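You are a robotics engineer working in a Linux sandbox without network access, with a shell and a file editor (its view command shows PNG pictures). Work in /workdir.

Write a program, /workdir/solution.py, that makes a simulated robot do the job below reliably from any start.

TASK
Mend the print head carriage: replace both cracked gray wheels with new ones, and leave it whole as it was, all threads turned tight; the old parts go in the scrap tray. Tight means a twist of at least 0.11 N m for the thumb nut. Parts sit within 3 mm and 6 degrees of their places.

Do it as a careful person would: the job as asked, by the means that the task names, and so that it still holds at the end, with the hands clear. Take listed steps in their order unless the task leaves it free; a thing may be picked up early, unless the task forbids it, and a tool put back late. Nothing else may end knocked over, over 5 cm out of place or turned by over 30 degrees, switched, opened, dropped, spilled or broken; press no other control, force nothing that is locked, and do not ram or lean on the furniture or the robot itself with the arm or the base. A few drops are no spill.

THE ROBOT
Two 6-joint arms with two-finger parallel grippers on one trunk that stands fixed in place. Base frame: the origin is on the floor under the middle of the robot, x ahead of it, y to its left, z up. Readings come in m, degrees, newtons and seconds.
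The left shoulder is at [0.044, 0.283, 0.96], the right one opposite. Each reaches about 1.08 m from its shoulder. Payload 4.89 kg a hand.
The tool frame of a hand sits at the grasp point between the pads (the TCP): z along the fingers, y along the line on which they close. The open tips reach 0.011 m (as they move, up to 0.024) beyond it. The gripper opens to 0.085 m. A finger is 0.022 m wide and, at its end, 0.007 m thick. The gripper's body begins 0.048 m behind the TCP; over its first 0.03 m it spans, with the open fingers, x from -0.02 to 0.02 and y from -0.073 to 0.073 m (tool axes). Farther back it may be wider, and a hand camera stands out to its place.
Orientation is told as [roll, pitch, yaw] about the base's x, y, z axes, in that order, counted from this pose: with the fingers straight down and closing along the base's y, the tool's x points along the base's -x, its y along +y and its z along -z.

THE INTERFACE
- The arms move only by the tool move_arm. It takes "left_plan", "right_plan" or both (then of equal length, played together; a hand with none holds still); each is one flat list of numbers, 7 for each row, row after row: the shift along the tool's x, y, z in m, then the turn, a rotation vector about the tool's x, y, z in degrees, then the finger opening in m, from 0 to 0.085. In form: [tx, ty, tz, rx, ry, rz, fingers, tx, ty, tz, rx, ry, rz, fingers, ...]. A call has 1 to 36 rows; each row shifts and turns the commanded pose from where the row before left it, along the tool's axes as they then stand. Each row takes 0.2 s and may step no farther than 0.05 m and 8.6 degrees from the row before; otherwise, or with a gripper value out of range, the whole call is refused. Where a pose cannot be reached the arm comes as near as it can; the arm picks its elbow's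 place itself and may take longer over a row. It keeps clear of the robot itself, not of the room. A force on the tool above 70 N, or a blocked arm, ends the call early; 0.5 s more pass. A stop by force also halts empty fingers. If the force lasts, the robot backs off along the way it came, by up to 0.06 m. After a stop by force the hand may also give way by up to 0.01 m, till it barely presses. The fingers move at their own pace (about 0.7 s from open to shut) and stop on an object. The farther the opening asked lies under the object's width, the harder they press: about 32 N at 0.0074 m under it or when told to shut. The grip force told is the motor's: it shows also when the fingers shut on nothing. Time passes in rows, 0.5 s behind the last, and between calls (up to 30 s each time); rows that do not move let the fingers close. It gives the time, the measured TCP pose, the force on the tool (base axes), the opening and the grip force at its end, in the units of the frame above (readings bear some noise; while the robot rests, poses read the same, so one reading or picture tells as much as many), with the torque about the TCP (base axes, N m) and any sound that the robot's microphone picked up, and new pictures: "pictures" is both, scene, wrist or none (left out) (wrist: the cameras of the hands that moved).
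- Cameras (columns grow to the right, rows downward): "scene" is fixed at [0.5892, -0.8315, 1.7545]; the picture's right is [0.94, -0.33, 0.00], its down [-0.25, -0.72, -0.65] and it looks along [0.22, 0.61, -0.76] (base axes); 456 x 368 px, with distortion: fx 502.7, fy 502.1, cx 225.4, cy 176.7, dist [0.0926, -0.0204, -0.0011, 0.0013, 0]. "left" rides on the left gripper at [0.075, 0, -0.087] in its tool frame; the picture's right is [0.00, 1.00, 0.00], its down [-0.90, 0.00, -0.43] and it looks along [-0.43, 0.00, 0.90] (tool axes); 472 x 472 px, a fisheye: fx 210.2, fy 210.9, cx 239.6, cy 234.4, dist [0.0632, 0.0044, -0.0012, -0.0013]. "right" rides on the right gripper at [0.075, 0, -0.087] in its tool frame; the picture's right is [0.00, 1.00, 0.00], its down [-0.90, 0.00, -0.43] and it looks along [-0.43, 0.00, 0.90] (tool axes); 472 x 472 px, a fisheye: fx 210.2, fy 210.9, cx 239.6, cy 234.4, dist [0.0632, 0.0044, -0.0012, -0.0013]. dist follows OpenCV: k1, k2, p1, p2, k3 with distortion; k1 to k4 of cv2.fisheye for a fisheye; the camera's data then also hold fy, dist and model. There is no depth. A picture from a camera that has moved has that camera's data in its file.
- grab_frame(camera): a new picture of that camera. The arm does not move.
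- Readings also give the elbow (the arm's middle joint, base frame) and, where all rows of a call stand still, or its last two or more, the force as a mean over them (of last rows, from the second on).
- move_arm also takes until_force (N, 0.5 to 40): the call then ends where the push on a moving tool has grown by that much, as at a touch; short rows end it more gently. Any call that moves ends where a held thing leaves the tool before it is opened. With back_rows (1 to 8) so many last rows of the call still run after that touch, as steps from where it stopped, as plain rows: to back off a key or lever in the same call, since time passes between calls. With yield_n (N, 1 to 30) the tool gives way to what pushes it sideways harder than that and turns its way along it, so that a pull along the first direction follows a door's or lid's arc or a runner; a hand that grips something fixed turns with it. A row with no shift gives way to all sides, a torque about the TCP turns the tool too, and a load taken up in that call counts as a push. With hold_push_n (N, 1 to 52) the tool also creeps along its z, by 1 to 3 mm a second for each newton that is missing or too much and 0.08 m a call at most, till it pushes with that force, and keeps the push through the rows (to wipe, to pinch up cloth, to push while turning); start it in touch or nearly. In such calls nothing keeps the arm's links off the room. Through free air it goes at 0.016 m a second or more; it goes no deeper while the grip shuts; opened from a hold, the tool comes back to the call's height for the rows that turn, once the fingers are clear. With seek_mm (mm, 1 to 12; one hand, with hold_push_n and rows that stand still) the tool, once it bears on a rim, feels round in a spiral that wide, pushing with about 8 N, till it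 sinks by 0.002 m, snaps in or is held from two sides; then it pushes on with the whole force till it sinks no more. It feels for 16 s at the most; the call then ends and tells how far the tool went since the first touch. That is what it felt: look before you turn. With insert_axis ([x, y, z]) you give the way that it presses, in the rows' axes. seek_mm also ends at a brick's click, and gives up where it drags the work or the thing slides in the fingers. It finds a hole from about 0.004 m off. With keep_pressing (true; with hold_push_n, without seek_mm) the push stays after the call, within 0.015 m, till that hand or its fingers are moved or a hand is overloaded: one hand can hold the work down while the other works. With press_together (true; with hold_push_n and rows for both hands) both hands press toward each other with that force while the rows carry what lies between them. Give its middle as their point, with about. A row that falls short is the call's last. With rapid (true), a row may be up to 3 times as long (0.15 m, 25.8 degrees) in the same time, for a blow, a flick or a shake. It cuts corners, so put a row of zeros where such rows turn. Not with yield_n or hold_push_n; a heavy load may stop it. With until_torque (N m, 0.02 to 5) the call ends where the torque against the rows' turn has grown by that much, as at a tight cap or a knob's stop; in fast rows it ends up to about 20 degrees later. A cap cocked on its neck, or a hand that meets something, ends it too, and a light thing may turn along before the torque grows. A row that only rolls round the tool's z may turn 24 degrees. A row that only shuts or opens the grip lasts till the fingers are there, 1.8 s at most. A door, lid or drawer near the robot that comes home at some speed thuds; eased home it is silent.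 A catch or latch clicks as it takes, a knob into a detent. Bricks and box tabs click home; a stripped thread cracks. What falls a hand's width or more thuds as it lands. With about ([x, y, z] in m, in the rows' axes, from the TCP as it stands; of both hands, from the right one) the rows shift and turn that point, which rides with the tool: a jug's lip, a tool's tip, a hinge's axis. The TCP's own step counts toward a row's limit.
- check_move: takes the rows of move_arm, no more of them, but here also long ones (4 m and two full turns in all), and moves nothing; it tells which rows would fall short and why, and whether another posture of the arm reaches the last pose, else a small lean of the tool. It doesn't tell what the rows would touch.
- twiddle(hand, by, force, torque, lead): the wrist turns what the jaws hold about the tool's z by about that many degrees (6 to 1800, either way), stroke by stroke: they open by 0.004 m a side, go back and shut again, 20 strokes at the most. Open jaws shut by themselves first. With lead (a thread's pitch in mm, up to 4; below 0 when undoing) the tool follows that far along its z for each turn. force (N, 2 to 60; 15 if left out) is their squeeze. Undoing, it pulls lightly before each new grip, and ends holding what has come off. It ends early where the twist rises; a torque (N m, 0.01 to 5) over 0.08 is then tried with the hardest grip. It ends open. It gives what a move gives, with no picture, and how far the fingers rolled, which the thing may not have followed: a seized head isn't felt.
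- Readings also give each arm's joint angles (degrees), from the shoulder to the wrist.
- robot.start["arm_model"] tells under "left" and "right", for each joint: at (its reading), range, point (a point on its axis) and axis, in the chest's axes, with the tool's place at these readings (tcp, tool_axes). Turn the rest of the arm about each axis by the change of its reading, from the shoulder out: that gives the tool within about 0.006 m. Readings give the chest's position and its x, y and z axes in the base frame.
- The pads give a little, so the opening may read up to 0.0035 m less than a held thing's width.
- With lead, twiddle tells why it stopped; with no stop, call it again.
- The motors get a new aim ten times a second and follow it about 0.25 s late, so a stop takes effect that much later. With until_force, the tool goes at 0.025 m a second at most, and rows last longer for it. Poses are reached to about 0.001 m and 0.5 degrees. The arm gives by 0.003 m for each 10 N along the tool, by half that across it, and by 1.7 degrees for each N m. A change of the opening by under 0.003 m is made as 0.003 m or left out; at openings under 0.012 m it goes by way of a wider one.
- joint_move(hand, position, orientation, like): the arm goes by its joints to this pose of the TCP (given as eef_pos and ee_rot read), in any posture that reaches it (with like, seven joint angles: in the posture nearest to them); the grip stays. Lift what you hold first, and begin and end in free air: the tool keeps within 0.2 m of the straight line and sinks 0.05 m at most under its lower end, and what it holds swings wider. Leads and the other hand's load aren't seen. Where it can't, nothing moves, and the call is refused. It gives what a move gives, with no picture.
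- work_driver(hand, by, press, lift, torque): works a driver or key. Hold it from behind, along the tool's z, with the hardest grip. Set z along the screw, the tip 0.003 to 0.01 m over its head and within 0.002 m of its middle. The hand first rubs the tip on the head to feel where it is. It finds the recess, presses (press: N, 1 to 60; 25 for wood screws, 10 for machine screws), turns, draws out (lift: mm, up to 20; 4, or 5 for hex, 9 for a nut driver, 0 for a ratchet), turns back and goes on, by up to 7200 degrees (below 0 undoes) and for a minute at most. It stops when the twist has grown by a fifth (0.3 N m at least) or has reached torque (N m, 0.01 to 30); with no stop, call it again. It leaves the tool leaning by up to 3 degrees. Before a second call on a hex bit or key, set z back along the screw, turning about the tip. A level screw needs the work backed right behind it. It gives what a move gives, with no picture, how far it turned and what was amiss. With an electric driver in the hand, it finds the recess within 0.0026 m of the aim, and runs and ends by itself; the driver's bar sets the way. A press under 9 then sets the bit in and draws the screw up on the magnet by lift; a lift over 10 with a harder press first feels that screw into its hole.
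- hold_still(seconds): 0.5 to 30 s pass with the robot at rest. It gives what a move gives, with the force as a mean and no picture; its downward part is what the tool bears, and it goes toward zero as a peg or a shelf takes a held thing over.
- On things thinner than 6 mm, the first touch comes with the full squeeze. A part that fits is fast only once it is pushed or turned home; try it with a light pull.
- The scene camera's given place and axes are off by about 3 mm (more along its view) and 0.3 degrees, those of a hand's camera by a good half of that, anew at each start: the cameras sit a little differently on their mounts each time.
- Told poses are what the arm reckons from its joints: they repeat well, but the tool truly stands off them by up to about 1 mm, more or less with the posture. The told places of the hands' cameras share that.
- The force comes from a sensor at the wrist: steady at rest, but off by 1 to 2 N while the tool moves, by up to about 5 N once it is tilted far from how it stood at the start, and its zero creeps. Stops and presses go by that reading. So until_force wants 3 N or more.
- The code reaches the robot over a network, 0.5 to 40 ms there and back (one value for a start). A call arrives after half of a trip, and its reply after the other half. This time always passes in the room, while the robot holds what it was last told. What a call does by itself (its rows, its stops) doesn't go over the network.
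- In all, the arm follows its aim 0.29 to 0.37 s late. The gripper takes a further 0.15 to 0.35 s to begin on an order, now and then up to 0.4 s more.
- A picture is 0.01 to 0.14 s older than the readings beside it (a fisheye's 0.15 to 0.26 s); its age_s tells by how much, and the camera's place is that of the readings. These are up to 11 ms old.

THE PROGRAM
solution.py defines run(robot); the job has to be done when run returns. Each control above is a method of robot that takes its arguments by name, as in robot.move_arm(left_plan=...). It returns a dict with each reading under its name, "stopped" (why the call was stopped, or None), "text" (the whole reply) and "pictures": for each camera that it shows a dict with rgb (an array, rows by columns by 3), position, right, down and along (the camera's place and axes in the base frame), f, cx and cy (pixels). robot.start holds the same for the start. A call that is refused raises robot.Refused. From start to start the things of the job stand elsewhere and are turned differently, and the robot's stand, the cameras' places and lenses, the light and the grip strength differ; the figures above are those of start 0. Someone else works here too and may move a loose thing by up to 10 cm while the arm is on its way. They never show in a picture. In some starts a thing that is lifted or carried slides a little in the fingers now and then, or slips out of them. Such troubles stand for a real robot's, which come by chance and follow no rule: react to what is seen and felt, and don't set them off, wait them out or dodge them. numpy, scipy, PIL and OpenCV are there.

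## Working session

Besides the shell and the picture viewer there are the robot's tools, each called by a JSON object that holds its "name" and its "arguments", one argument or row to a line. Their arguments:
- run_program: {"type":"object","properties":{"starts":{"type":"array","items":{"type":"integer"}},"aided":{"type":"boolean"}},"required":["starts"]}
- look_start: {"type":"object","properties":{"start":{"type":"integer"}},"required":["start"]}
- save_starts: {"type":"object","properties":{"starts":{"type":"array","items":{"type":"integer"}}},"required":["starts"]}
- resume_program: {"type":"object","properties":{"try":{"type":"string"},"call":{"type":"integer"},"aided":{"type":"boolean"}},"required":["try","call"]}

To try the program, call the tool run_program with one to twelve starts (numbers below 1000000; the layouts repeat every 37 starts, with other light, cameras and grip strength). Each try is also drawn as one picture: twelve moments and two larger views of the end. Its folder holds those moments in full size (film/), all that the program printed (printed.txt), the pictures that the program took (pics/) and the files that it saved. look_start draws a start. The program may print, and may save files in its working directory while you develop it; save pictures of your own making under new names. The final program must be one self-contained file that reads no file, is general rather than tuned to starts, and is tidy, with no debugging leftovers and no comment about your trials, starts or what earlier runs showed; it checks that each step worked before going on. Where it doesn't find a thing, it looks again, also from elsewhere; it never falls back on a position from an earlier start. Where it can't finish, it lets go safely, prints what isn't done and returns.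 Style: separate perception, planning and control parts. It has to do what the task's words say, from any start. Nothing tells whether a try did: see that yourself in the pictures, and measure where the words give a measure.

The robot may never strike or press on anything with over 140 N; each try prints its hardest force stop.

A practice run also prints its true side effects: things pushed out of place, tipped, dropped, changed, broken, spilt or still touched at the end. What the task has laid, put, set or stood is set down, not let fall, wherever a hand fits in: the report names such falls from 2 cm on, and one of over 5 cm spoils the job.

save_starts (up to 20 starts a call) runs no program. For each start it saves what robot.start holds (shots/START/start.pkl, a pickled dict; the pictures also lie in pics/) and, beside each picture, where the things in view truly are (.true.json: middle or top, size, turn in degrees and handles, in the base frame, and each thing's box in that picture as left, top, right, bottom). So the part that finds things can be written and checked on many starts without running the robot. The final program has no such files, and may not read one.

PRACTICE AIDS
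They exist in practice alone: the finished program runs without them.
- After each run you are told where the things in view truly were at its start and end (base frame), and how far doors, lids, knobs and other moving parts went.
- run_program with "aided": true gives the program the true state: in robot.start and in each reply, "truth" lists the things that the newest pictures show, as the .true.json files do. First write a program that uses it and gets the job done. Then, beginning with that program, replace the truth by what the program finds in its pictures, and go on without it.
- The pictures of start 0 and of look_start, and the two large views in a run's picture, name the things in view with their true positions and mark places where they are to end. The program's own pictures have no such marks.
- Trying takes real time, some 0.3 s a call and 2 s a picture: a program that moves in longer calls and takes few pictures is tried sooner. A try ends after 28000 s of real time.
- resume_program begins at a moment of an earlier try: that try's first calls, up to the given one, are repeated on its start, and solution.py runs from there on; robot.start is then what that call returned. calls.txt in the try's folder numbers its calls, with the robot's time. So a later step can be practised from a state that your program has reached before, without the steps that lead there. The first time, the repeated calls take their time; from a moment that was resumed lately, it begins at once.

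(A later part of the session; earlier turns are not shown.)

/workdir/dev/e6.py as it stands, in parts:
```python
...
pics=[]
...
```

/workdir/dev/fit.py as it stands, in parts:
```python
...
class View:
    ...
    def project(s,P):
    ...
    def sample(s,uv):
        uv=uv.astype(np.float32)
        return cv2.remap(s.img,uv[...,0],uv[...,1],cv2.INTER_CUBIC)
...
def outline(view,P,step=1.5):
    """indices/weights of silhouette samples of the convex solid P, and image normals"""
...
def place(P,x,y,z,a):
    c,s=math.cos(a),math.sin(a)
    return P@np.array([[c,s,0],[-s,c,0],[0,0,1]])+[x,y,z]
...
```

View /workdir/dev/m.png

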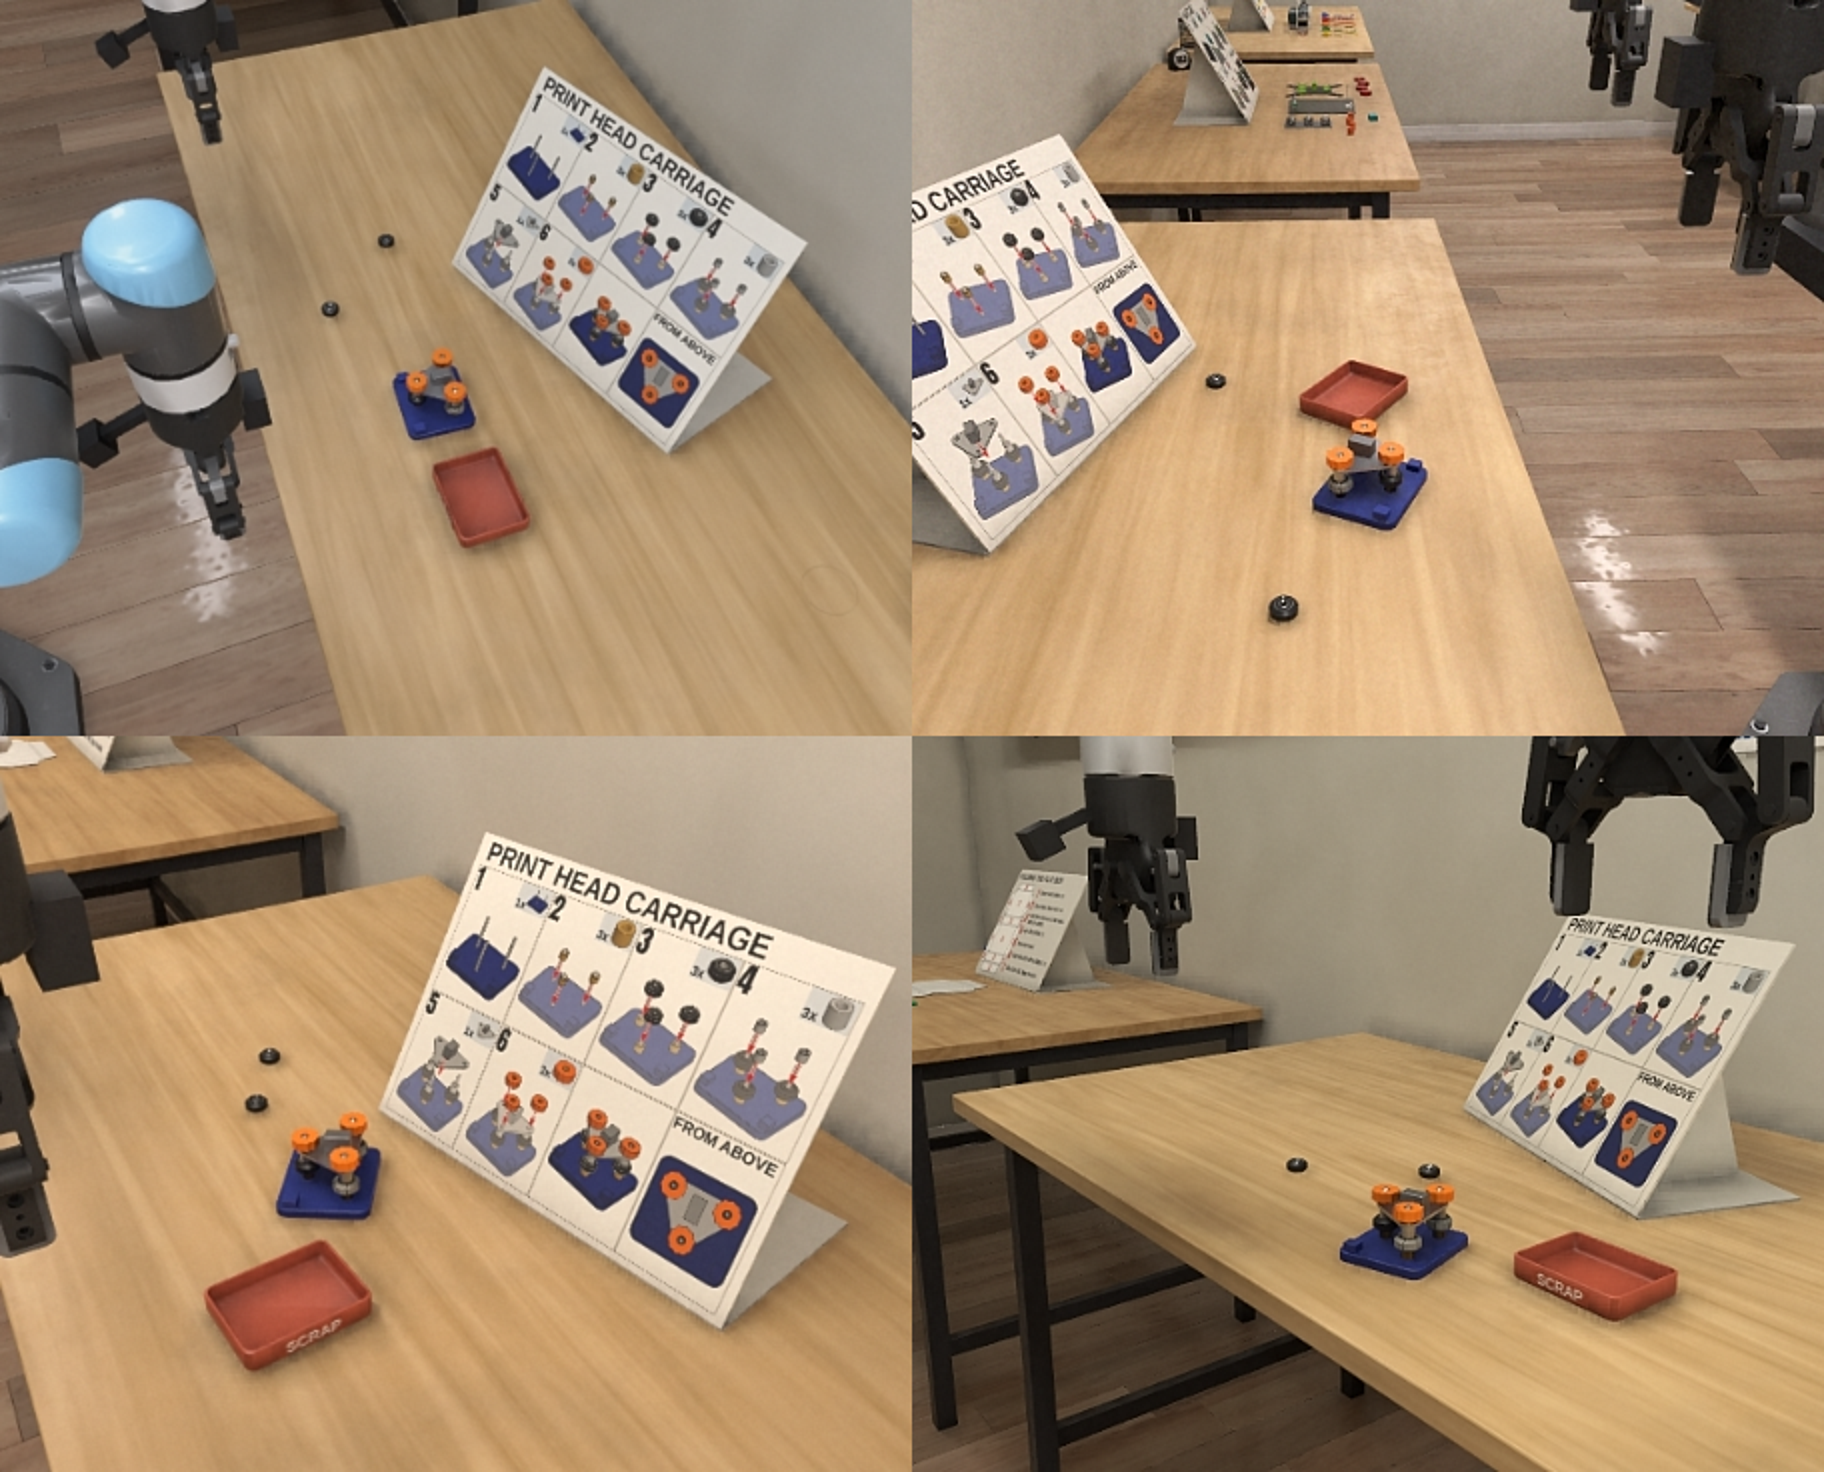

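```bash
cd /workdir; cat > dev/t3.py <<'E'
import pickle,sys
sys.path.insert(0,'dev')
from fit import *
np.set_printoptions(precision=2,suppress=True,linewidth=200)
def lc(c): 
    c=np.log(c+8.); return np.array([c[...,0]-c[...,1],c[...,2]-c[...,1],c[...,1]]).T
def at(v,P): return np.median(lc(v.sample(v.project(np.array(P))[None])[0]),0)
for st in (0,1,3,5,9,12,19,20,27,31,32):
    P=pickle.load(open(f'runs/008_start{st}/pics.pkl','rb'))
    for p in [q for q in P if q['tag']=='survey'][1::2]+[q for q in P if q['tag']=='cal'][1:2]:
        v=View(p['pic']); T=p['truth']
        g=np.mgrid[-0.06:0.06:0.005,-0.25:0.25:0.005].reshape(2,-1).T+v.p[:2]+[0.03,0]
        w=at(v,np.c_[g,np.full(len(g),0.74)])
        out=[f'{st:2d} {p["side"][0]} wood {w}']
        a=np.arange(24)*np.pi/12; ring=np.c_[np.cos(a),np.sin(a),0*a]
        for name,r,dz in (('thumb nut',0.008,0.006),('scrap tray',0.02,-0.007),('roller wheel',0.009,0.005),('front plate',0.005,0.01)):
            ts=[t for t in T if t['name']==name and (name!='roller wheel' or t['centre'][2]<0.75)]
            if ts:
                t=min(ts,key=lambda t:np.linalg.norm(np.array(t['centre'])-v.p))
                out.append(f"{name[:5]} {at(v,np.array(t['centre'])+ring*r+[0,0,dz])-w}")
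        ts=[t for t in T if t['name']=='print head carriage']
        if ts: out.append(f"blue {at(v,np.array(ts[0]['centre'])+ring*0.038+[0,0,-0.02])-w}")
        print(' '.join(out))
E
python dev/t3.py
```

```text
 0 l wood [ 0.15 -0.25  5.39] thumb [ 0.21 -0.45 -0.2 ] scrap [ 0.38  0.1  -0.41] rolle [-0.05  0.14 -0.65] front [-0.13  0.22 -0.17] blue [-0.18  0.67 -0.78]
 0 r wood [ 0.16 -0.24  5.05] thumb [ 0.46 -0.67 -0.34] scrap [ 0.43  0.08 -0.63] rolle [-0.08  0.14 -0.74] front [-0.13  0.23 -0.56] blue [-0.27  0.89 -1.07]
 0 r wood [ 0.15 -0.23  5.07] thumb [ 0.49 -0.83 -0.33] scrap [ 0.45  0.05 -0.66] rolle [-0.13  0.22 -0.35] front [-0.09  0.2  -0.73] blue [-0.26  0.87 -0.96]
 1 l wood [ 0.16 -0.32  5.07] thumb [ 0.41 -0.51 -0.21] rolle [-0.14  0.2  -0.31] front [-0.15  0.27 -0.36] blue [-0.25  0.75 -0.75]
 1 r wood [ 0.21 -0.33  5.12] thumb [ 0.4  -0.51 -0.24] rolle [-0.14  0.23 -0.5 ] front [-0.14  0.26 -0.33] blue [-0.18  0.54 -0.82]
 1 l wood [ 0.16 -0.32  5.15] thumb [ 0.49 -0.83 -0.36] rolle [-0.14  0.22 -0.44] front [-0.1   0.24 -0.7 ] blue [-0.26  0.85 -1.08]
 3 l wood [ 0.18 -0.25  5.23] thumb [ 0.2  -0.09 -0.04] scrap [ 0.48  0.05 -0.64] rolle [-0.    0.03 -0.9 ] front [-0.18  0.29  0.18] blue [-0.17  0.51 -0.54]
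 3 r wood [ 0.15 -0.22  5.26] thumb [ 0.26 -0.19 -0.1 ] scrap [ 0.49  0.05 -0.67] rolle [-0.05  0.11 -0.92] front [-0.16  0.26  0.07] blue [-0.16  0.26 -0.51]
 3 l wood [ 0.18 -0.25  5.13] thumb [ 0.47 -0.77 -0.34] scrap [ 0.52  0.01 -0.64] rolle [-0.07  0.12 -1.52] front [-0.06  0.17 -0.8 ] blue [-0.24  0.85 -1.14]
 5 l wood [ 0.16 -0.27  5.2 ] thumb [ 0.38 -0.5  -0.23] scrap [ 0.46  0.05 -0.58] rolle [-0.04  0.07 -0.43] front [-0.11  0.24 -0.48] blue [-0.23  0.77 -0.8 ]
 5 r wood [ 0.15 -0.24  5.17] thumb [ 0.35 -0.42 -0.21] scrap [ 0.48  0.04 -0.67] rolle [-0.05  0.12 -0.66] front [-0.13  0.23 -0.39] blue [-0.16  0.65 -0.74]
 5 l wood [ 0.16 -0.28  5.15] thumb [ 0.48 -0.8  -0.38] scrap [ 0.49  0.03 -0.68] rolle [-0.16  0.28 -3.07] front [-0.08  0.18 -0.84] blue [-0.11  0.21 -0.86]
 9 l wood [ 0.19 -0.34  5.21] thumb [ 0.28 -0.33 -0.3 ] rolle [-0.01  0.07 -0.32] front [-0.1   0.23 -0.46] blue [-0.17  0.71 -0.75]
 9 r wood [ 0.17 -0.31  5.35] thumb [ 0.14 -0.17 -0.09] scrap [ 0.46  0.03 -0.61] rolle [-0.06  0.23 -0.45] front [-0.1   0.23 -0.19] blue [-0.17  0.76 -0.77]
 9 l wood [ 0.18 -0.33  5.36] thumb [ 0.4  -0.6  -0.41] rolle [ 0.    0.03 -0.88] front [-0.08  0.2  -0.72] blue [-0.07  0.21 -0.93]
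12 l wood [ 0.14 -0.24  5.18] thumb [ 0.38 -0.44 -0.27] scrap [ 0.52  0.03 -0.73] rolle [-0.1   0.25 -0.52] front [-0.12  0.24 -0.23] blue [-0.11  0.25 -0.72]
12 r wood [ 0.09 -0.23  5.24] thumb [-0.09  0.23 -3.16] scrap [ 0.52  0.02 -0.69] rolle [-0.14  0.24 -0.35] front [-0.09  0.23 -3.16] blue [-0.09  0.23 -1.45]
12 l wood [ 0.14 -0.25  5.24] thumb [ 0.48 -0.75 -0.38] scrap [ 0.49  0.04 -0.64] rolle [-0.14  0.25 -3.16] front [-0.09  0.21 -0.78] blue [-0.27  0.88 -1.07]
19 l wood [ 0.2  -0.3   5.06] thumb [ 0.31 -0.32 -0.28] rolle [-0.04  0.11 -1.02] front [ 0.    0.03 -0.2 ] blue [-0.09  0.25 -0.77]
19 r wood [ 0.16 -0.27  5.27] thumb [ 0.3  -0.48 -0.17] rolle [-0.08  0.16 -1.04] front [-0.03  0.08 -0.07] blue [-0.22  0.84 -1.05]
19 l wood [ 0.2 -0.3  5.1] thumb [ 0.48 -0.81 -0.41] rolle [-0.03  0.09 -0.73] front [-0.04  0.2  -0.79] blue [-0.27  0.88 -1.1 ]
20 l wood [ 0.14 -0.25  5.17] thumb [ 0.4  -0.56 -0.32] scrap [ 0.52  0.   -0.64] rolle [-0.03  0.06 -0.75] front [-0.12  0.24 -0.58] blue [-0.26  0.83 -0.97]
20 r wood [ 0.1  -0.23  5.23] thumb [ 0.28 -0.39 -0.14] scrap [ 0.48  0.03 -0.7 ] rolle [-0.01  0.02 -0.87] front [-0.15  0.25 -0.27] blue [-0.12  0.51 -0.82]
20 l wood [ 0.14 -0.25  5.14] thumb [ 0.45 -0.71 -0.29] scrap [ 0.52  0.   -0.56] rolle [-0.03  0.08 -0.74] front [-0.08  0.21 -0.71] blue [-0.25  0.82 -0.92]
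27 l wood [ 0.18 -0.29  5.23] thumb [ 0.2  -0.25 -0.07] scrap [ 0.47  0.03 -0.43] rolle [ 0.01 -0.02 -0.58] front [-0.14  0.25 -0.19] blue [-0.15  0.39 -0.76]
27 r wood [ 0.16 -0.28  5.37] thumb [ 0.3  -0.49 -0.26] scrap [ 0.53 -0.01 -0.67] rolle [-0.02  0.07 -1.18] front [-0.09  0.22 -0.6 ] blue [-0.11  0.49 -0.9 ]
27 l wood [ 0.16 -0.29  5.29] thumb [ 0.42 -0.65 -0.37] scrap [ 0.03  0.07 -1.32] rolle [ 0.   -0.   -0.11] front [-0.05  0.18 -0.7 ] blue [-0.05  0.18 -0.82]
31 l wood [ 0.2  -0.33  5.2 ] thumb [ 0.2  -0.18 -0.03] rolle [-0.05  0.13 -0.82] front [-0.17  0.3   0.26] blue [-0.17  0.31 -0.55]
31 r wood [ 0.16 -0.27  5.34] thumb [ 0.08 -0.08 -0.03] scrap [ 0.41  0.08 -0.57] rolle [-0.03  0.03 -0.83] front [-0.16  0.27  0.22] blue [-0.14  0.47 -0.42]
31 l wood [ 0.21 -0.35  5.03] thumb [ 0.49 -0.82 -0.44] scrap [ 0.49  0.06 -0.47] rolle [-0.07  0.13 -1.13] front [-0.08  0.2  -0.82] blue [-0.19  0.8  -1.08]
32 l wood [ 0.19 -0.26  4.97] thumb [ 0.33 -0.37 -0.14] scrap [ 0.47  0.04 -0.48] rolle [-0.04  0.09 -0.87] front [-0.15  0.25 -0.07] blue [-0.16  0.53 -0.64]
32 r wood [ 0.18 -0.27  5.25] thumb [ 0.26 -0.28 -0.13] scrap [ 0.45  0.05 -0.56] rolle [-0.14  0.24 -0.39] front [-0.07  0.15 -0.12] blue [-0.2   0.69 -0.87]
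32 l wood [ 0.19 -0.27  5.13] thumb [ 0.48 -0.87 -0.41] scrap [ 0.51  0.01 -0.59] rolle [-0.05  0.16 -0.96] front [-0.09  0.22 -0.7 ] blue [-0.13  0.54 -0.97]
```

```bash
mkdir -p /workdir/src; cd /workdir; cat > src/a_head.py <<'E'
"""Mend the print head carriage: swap its two cracked wheels for new ones."""
import math
from dataclasses import dataclass

import cv2
import numpy as np
from scipy.spatial.transform import Rotation

# ======================================================================================
# The parts. Lengths in m, angles in degrees, heights above the table.
# ======================================================================================

TABLE = 0.74
UP = np.array([0.0, 0.0, 1.0])

STUDS = np.array([[0.028, 0.0203], [-0.028, 0.0203], [0.0, -0.0203]])  # carriage frame
STUD_TOP = 0.058
BLOCK = np.array([0.0, 0.010])  # middle of the plate's grip block, carriage frame


def turned(yaw):
    """The 2 x 2 matrix of a turn by yaw."""
    c, s = math.cos(math.radians(yaw)), math.sin(math.radians(yaw))
    return np.array([[c, -s], [s, c]])


def wrap(angle, period=360.0):
    return (angle + period / 2) % period - period / 2


def bearing(vector):
    return math.degrees(math.atan2(vector[1], vector[0]))


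def distance(a, b):
    return float(np.hypot(a[0] - b[0], a[1] - b[1]))


def at_height(xy, height):
    """Points in the base frame, this high above the table."""
    xy = np.asarray(xy, float)
    return np.concatenate([xy, np.full(xy.shape[:-1] + (1,), TABLE + height)], -1)


@dataclass
class Pose:
    """Where a thing stands on the table."""
    xy: np.ndarray
    yaw: float = 0.0

    def point(self, local):
        return self.xy + np.asarray(local) @ turned(self.yaw).T

    def points(self, local):
        return np.column_stack([self.point(local[:, :2]), TABLE + local[:, 2]])


def round_solid(profile, centre=(0.0, 0.0)):
    """Points on a turned part with this profile of (radius, height) pairs."""
    a = np.linspace(0, 2 * np.pi, 48, endpoint=False)
    return np.vstack([np.column_stack([centre[0] + r * np.cos(a), centre[1] + r * np.sin(a),
                                       np.full(a.size, z)]) for r, z in profile])


def slab_solid(length, width, corner, profile):
    """Points on a slab with round corners and a profile of (inset, height) pairs."""
    points = []
    for inset, z in profile:
        for k, (sx, sy) in enumerate([(1, 1), (-1, 1), (-1, -1), (1, -1)]):
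            for a in np.linspace(0, np.pi / 2, 7) + k * np.pi / 2:
                points.append([sx * (length / 2 - corner) + (corner - inset) * math.cos(a),
                               sy * (width / 2 - corner) + (corner - inset) * math.sin(a), z])
    return np.array(points)


BASE_SOLID = slab_solid(0.100, 0.086, 0.0102, [(0.002, 0), (0, 0.002), (0, 0.0085), (0.001, 0.0095)])
NUT_SOLIDS = [round_solid([(0.01255, 0.047), (0.01255, 0.056)], stud) for stud in STUDS]

E
cat > src/b_see.py <<'E'

# ======================================================================================
# Perception
# ======================================================================================

WOOD = np.array([200.0, 170.0, 128.0])  # every picture is balanced to give the table this colour


def step(x, width):
    return 0.5 + 0.5 * np.tanh(x / width)


def coolness(rgb):
    """About -0.14 on the table, 0 on gray things and 0.3 on the blue base."""
    return (rgb[..., 2] - rgb[..., 0]) / (rgb.sum(-1) + 20)


def redness(rgb):
    """About 0.06 on the table and 0.25 on the nuts and the tray."""
    return (rgb[..., 0] - rgb[..., 1]) / (rgb.sum(-1) + 20)


def is_blue(rgb):
    return step(coolness(rgb) - 0.05, 0.06)


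def is_orange(rgb):
    return step(redness(rgb) - 0.16, 0.04)


def is_wood(rgb):
    return (coolness(rgb) < -0.06) & (redness(rgb) < 0.13)


class View:
    """One picture of a hand camera, with the camera's place corrected by its mounting error."""

    def __init__(self, picture, mount):
        self.picture = picture
        self.told_place = np.array(picture["position"], float)
        u, _, vt = np.linalg.svd(np.array([picture[k] for k in ("right", "down", "along")], float))
        self.told_axes = u @ vt
        self.remount(mount)
        self.rgb = picture["rgb"].astype(np.float32)
        grid = np.mgrid[-0.1:0.1:0.005, -0.1:0.1:0.005].reshape(2, -1).T * 1.6
        samples = self.sample(self.project(at_height(self.place[:2] + grid, 0))[None])[0]
        warm = samples[(coolness(samples) < -0.07) & (redness(samples) < 0.14) & (samples[:, 1] > 70)]
        if len(warm) > 50:
            self.rgb *= (WOOD / np.median(warm, 0)).astype(np.float32)

    def remount(self, mount):
        self.place = self.told_place + self.told_axes.T @ mount[:3]
        self.axes = Rotation.from_rotvec(mount[3:]).as_matrix().T @ self.told_axes

    def project(self, points):
        pic = self.picture
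        q = (np.asarray(points, float) - self.place) @ self.axes.T
        radius = np.hypot(q[..., 0], q[..., 1]) + 1e-12
        angle = np.arctan2(radius, q[..., 2])
        scale = angle * np.polyval([*pic["dist"][3::-1], 1.0], angle ** 2) / radius
        return np.stack([pic["f"] * q[..., 0] * scale + pic["cx"],
                         pic["fy"] * q[..., 1] * scale + pic["cy"]], -1)

    def sample(self, pixels):
        pixels = pixels.astype(np.float32)
        colours = cv2.remap(self.rgb, pixels[..., 0], pixels[..., 1], cv2.INTER_CUBIC)
        return np.maximum(colours, 0)


def silhouette(view, solid, pose):
    """Points of a convex solid that make its outline in the view, and the outline's normals."""
    world = pose.points(solid)
    rays = world - view.place
    ahead = rays.mean(0) / np.linalg.norm(rays.mean(0))
    across = np.cross(ahead, view.axes[1])
    across /= np.linalg.norm(across)
    flat = np.column_stack([rays @ across, rays @ np.cross(ahead, across)])
    flat *= view.picture["f"] / (rays @ ahead)[:, None]
    first = cv2.convexHull(flat.astype(np.float32), returnPoints=False)[:, 0]
    second = np.roll(first, -1)
    lengths = np.linalg.norm(flat[second] - flat[first], axis=1)
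    ends = np.concatenate([[0], np.cumsum(lengths)])
    along = np.linspace(0, ends[-1], int(np.clip(ends[-1] / 1.5, 24, 400)), endpoint=False)
    k = np.searchsorted(ends, along, side="right") - 1
    sides = solid[second[k]] - solid[first[k]]
    points = solid[first[k]] + sides * ((along - ends[k]) / lengths[k])[:, None]
    pixels = view.project(pose.points(points))
    tangents = view.project(pose.points(points + 1e-3 * sides)) - pixels
    normals = tangents[:, ::-1] * [1, -1] / np.linalg.norm(tangents, axis=1, keepdims=True)
    return points, pixels, normals * np.sign(np.sum(normals * (pixels - pixels.mean(0))))


@dataclass
class Edges:
    """Outline points of a solid, and the pixels at which a view really shows that outline."""
    view: View
    points: np.ndarray
    pixels: np.ndarray
    normals: np.ndarray
    share: float

    def misfit(self, pose):
        return np.sum((self.view.project(pose.points(self.points)) - self.pixels) * self.normals, 1)


def find_edges(view, solid, pose, inside, reach, outside=None):
    """Search across the expected outline, up to reach pixels, for the end of the inside colour."""
    points, pixels, normals = silhouette(view, solid, pose)
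    offsets = np.arange(-reach - 2.5, reach + 2.51, 0.25)
    colours = view.sample(pixels[:, None] + offsets[None, :, None] * normals[:, None])
    member = inside(colours)
    gap = 8
    score = member[:, :-2 * gap] * (1 - member[:, 2 * gap:])
    score *= np.clip(member[:, gap - 3:-gap - 3] - member[:, gap + 3:3 - gap], 0, 1)
    best = np.argmax(score * (1 - 0.3 * np.abs(offsets[gap:-gap]) / (reach + 1)), 1)
    rows = np.arange(len(pixels))
    within, beyond = colours[rows, best], colours[rows, best + 2 * gap]
    found = score[rows, best] > 0.2
    if outside is not None:
        found &= outside(beyond)
    blend = np.einsum("ijk,ik->ij", colours, within - beyond)
    middles = (offsets[:-1] + offsets[1:]) / 2
    slope = np.clip(blend[:, :-1] - blend[:, 1:], 0, None) ** 2
    slope *= np.abs(middles[None] - offsets[best + gap][:, None]) <= 2
    shift = (slope * middles).sum(1) / (slope.sum(1) + 1e-9)
    return Edges(view, points[found], (pixels + shift[:, None] * normals)[found], normals[found],
                 float(found.mean()))


def robust_fit(misfit, x, expected, spread, tolerance):
    """Gauss-Newton on pixel misfits, blind to outliers and held near what is expected."""
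    for _ in range(3):
        r = misfit(x)
        slopes = np.column_stack([(misfit(x + 0.01 * d) - r) / 0.01 for d in np.diag(spread)])
        weighted = slopes.T / (1 + (r / tolerance) ** 2)
        x = x - spread * np.linalg.solve(weighted @ slopes + np.eye(len(x)),
                                         weighted @ r + (x - expected) / spread)
    return x


def fit_base(view, guess):
    """The pose of the blue base near a guess, and the share of its outline that agrees."""
    x = np.array([*guess.xy, guess.yaw])
    for reach in (7, 4, 2):
        edges = find_edges(view, BASE_SOLID, Pose(x[:2], x[2]), is_blue, reach, is_wood)
        if edges.share < 0.1:
            return guess, 0.0
        x = robust_fit(lambda v: edges.misfit(Pose(v[:2], v[2])), x, x,
                       np.array([0.01, 0.01, 10.0]), 0.25 * reach)
    pose = Pose(x[:2], x[2])
    return pose, edges.share * float(np.mean(np.abs(edges.misfit(pose)) < 0.8))


def calibrate(views, guess):
    """From views all round the whole carriage: its pose, the camera's mounting error, the amount
    by which light and shadow shift the base's outline, and the share of outlines that agree."""
    x = expected = np.array([*guess.xy, guess.yaw] + [0.0] * 8)
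    spread = np.array([0.02, 0.02, 10.0] + [0.002] * 3 + [0.004] * 3 + [0.0003] * 2)

    def poses(v):
        for view in views:
            view.remount(v[3:9])
        return Pose(v[:2], v[2]), Pose(v[:2] + v[9:], v[2])

    def misfit(v):
        stack, base = poses(v)
        return np.concatenate([e.misfit(base) for e in base_edges]
                              + [0.6 * e.misfit(stack) for e in nut_edges])

    for reach in (9, 6, 3, 2):
        stack, base = poses(x)
        base_edges = [find_edges(v, BASE_SOLID, base, is_blue, reach, is_wood) for v in views]
        nut_edges = [find_edges(v, nut, stack, is_orange, reach) for v in views for nut in NUT_SOLIDS]
        x = robust_fit(misfit, x, expected, spread, 0.25 * reach)
    share = np.mean([e.share for e in base_edges + nut_edges]) * np.mean(np.abs(misfit(x)) < 0.8)
    return poses(x)[0], x[3:9], x[9:], float(share)

E
cat > dev/t4.py <<'E'
import pickle,time
exec(open('src/a_head.py').read()+open('src/b_see.py').read())
np.set_printoptions(precision=2,suppress=True,linewidth=200)
for st in (0,1,3,5,9,12,19,20,27,31,32):
    P=[p for p in pickle.load(open(f'runs/008_start{st}/pics.pkl','rb')) if p['tag']=='cal']
    car=[t for t in P[0]['truth'] if t['name']=='print head carriage'][0]
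    g=Pose(np.array(car['centre'][:2])+[0.002,-0.002],car['yaw']+3)
    t=time.time()
    V=[View(p['pic'],np.zeros(6)) for p in P]
    pose,m,b,sh=calibrate([V[i] for i in (0,1,3,4,7)],g)
    pose2,m2,b2,sh2=calibrate(V,g)
    print(st,(pose.xy-car['centre'][:2])*1e3,round(pose.yaw-car['yaw'],2),'m',m[:3]*1e3,np.degrees(m[3:]),'b',b*1e3,round(sh,2),'| all',(pose2.xy-pose.xy)*1e3,m2[:3]*1e3,round(time.time()-t,1))
    o=[]
    for v in V:
        v.remount(m);q,s=fit_base(v,g);o.append([*(q.xy-b-pose.xy)*1e3,q.yaw-pose.yaw,s])
    print(np.array(o).T)
E
python dev/t4.py
```

```text
0 [ 0.75 -0.35] -0.3 m [1.49 1.03 0.95] [ 0.02 -0.03 -0.03] b [0.19 0.08] 0.89 | all [-0.01  0.01] [1.41 0.79 1.12] 0.5
[[ 0.11 -0.21 -0.3  -0.16  0.17 -0.    0.06  0.07  0.08]
 [-0.08  0.05 -0.04  0.05  0.1  -0.07 -0.11 -0.12  0.4 ]
 [-0.02  0.    0.07 -0.01 -0.14  0.07  0.04  0.16  0.14]
 [ 0.68  0.71  0.62  0.67  0.74  0.74  0.66  0.7   0.8 ]]
1 [0.9  0.35] -0.18 m [ 1.02  0.18 -2.25] [-0.11  0.14  0.03] b [0.19 0.07] 0.9 | all [-0.09 -0.02] [ 0.94  0.36 -2.24] 0.5
[[ 0.05  0.03 -0.22 -0.05  0.12 -0.21 -0.11 -0.16 -0.11]
 [-0.01  0.15  0.14 -0.08 -0.01  0.01 -0.14 -0.1  -0.34]
 [ 0.09  0.05  0.07 -0.01 -0.05 -0.15 -0.04 -0.05  0.05]
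 [ 0.69  0.68  0.61  0.68  0.69  0.7   0.7   0.72  0.81]]
3 [-1.1   1.46] 0.08 m [0.98 0.51 0.99] [-0.23  0.14  0.05] b [0.19 0.04] 0.87 | all [ 0.04 -0.01] [0.78 0.85 1.2 ] 0.5
[[-0.08  0.07 -0.25  0.06  0.09  0.06 -0.05 -0.09 -0.05]
 [ 0.05  0.11  0.04 -0.06  0.01 -0.22  0.25 -0.07 -0.05]
 [ 0.21  0.07  0.08 -0.06 -0.18 -0.    0.01 -0.02  0.11]
 [ 0.7   0.68  0.61  0.67  0.65  0.69  0.69  0.76  0.81]]
5 [1.62 0.64] -0.35 m [1.03 0.84 2.23] [-0.07  0.29  0.11] b [ 0.03 -0.33] 0.9 | all [-0.03 -0.11] [1.06 1.1  2.34] 0.5
[[ 0.08  0.04 -0.2  -0.04  0.07  0.05 -0.15 -0.15 -0.45]
 [ 0.07  0.07 -0.06 -0.17  0.02 -0.21 -0.28 -0.06 -0.79]
 [-0.1  -0.07 -0.19 -0.04  0.07  0.03 -0.26  0.   -0.15]
 [ 0.76  0.64  0.73  0.76  0.65  0.7   0.69  0.67  0.78]]
9 [-0.83 -2.07] 0.27 m [1.06 2.08 2.43] [-0.18  0.08  0.01] b [0.2  0.12] 0.89 | all [0.05 0.07] [0.81 1.69 2.55] 0.5
[[ 0.25  0.02 -0.26 -0.17  0.17  0.22 -0.18 -0.21  0.03]
 [ 0.05  0.15  0.15 -0.22 -0.02 -0.15  0.04  0.06  0.6 ]
 [ 0.09 -0.01  0.02 -0.06 -0.12 -0.09 -0.03  0.03 -0.04]
 [ 0.67  0.67  0.6   0.68  0.65  0.6   0.76  0.7   0.76]]
12 [-1.06 -1.74] -0.26 m [ 0.58 -0.72  0.82] [-0.05  0.17  0.07] b [ 0.26 -0.02] 0.9 | all [-0.03 -0.01] [ 0.13 -0.71  0.85] 0.5
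[[ 0.04 -0.06 -0.1  -0.05  0.22 -0.31 -0.03 -0.11  0.33]
 [-0.09  0.12  0.45  0.09 -0.05 -0.18 -0.05 -0.1  -0.39]
 [ 0.07  0.02  0.07 -0.09 -0.11 -0.06  0.01 -0.02  0.05]
 [ 0.69  0.69  0.62  0.68  0.73  0.73  0.74  0.74  0.81]]
19 [ 1.34 -1.2 ] -0.3 m [ 0.41  0.74 -4.93] [ 0.12 -0.09 -0.06] b [ 0.23 -0.12] 0.9 | all [-0.01  0.08] [ 0.14  0.53 -4.74] 0.5
[[ 0.44  0.02 -0.33  0.05 -0.11 -0.1  -0.08 -0.07 -0.24]
 [ 0.51  0.01 -0.01 -0.38 -0.06  0.01  0.15  0.12  0.38]
 [-0.1  -0.05 -0.1   0.11  0.04  0.01 -0.06 -0.03 -0.02]
 [ 0.69  0.67  0.62  0.72  0.74  0.69  0.62  0.67  0.66]]
20 [1.65 0.26] -0.17 m [ 2.28 -0.1  -0.24] [-0.23  0.01 -0.06] b [ 0.29 -0.28] 0.9 | all [-0.    0.04] [1.91 0.13 0.09] 0.5
[[ 0.06  0.15 -0.42 -0.11 -0.01  0.03 -0.21 -0.05  0.02]
 [ 0.14 -0.17  0.26 -0.05 -0.04 -0.35  0.25  0.18 -0.05]
 [-0.07 -0.1  -0.   -0.01  0.1   0.07 -0.08 -0.07 -0.01]
 [ 0.7   0.68  0.62  0.72  0.71  0.7   0.61  0.65  0.73]]
27 [-1.81 -1.11] 0.36 m [ 1.79  1.63 -2.09] [-0.19 -0.02 -0.03] b [-0.06  0.22] 0.85 | all [-0.01  0.06] [ 1.71  1.67 -2.04] 0.5
[[-0.02 -0.02 -0.04  0.04 -0.04 -0.   -0.47  0.05 -0.31]
 [ 0.07 -0.03  0.22 -0.14  0.11  0.04 -0.09 -0.05  0.05]
 [ 0.02 -0.19  0.1   0.23 -0.13  0.15  0.05  0.09  0.05]
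 [ 0.77  0.68  0.69  0.67  0.68  0.66  0.76  0.72  0.78]]
31 [-0.84  1.68] -0.02 m [-0.52 -0.4  -0.24] [-0.09  0.23  0.11] b [ 0.15 -0.25] 0.88 | all [0.04 0.09] [-0.39 -0.45 -0.06] 0.5
[[-0.07  0.04 -0.09 -0.01 -0.11  0.01 -0.11  0.19  0.31]
 [-0.3   0.12  0.14 -0.05  0.06 -0.09  0.38 -0.14  0.45]
 [-0.16 -0.06  0.04 -0.02  0.01 -0.05  0.07  0.39  0.13]
 [ 0.68  0.67  0.61  0.74  0.76  0.62  0.63  0.61  0.76]]
32 [-0.3  2.1] -0.69 m [1.01 0.37 1.46] [-0.03  0.28  0.11] b [ 0.21 -0.19] 0.89 | all [0.04 0.04] [0.63 0.61 1.59] 0.5
[[ 0.01  0.14 -0.07 -0.02 -0.08 -0.12 -0.02 -0.09 -0.08]
 [-0.15  0.11  0.31  0.01 -0.14 -0.21  0.25  0.04 -0.18]
 [-0.24 -0.11 -0.05  0.05  0.15  0.08  0.    0.08  0.03]
 [ 0.69  0.68  0.61  0.76  0.69  0.69  0.65  0.66  0.75]]
```

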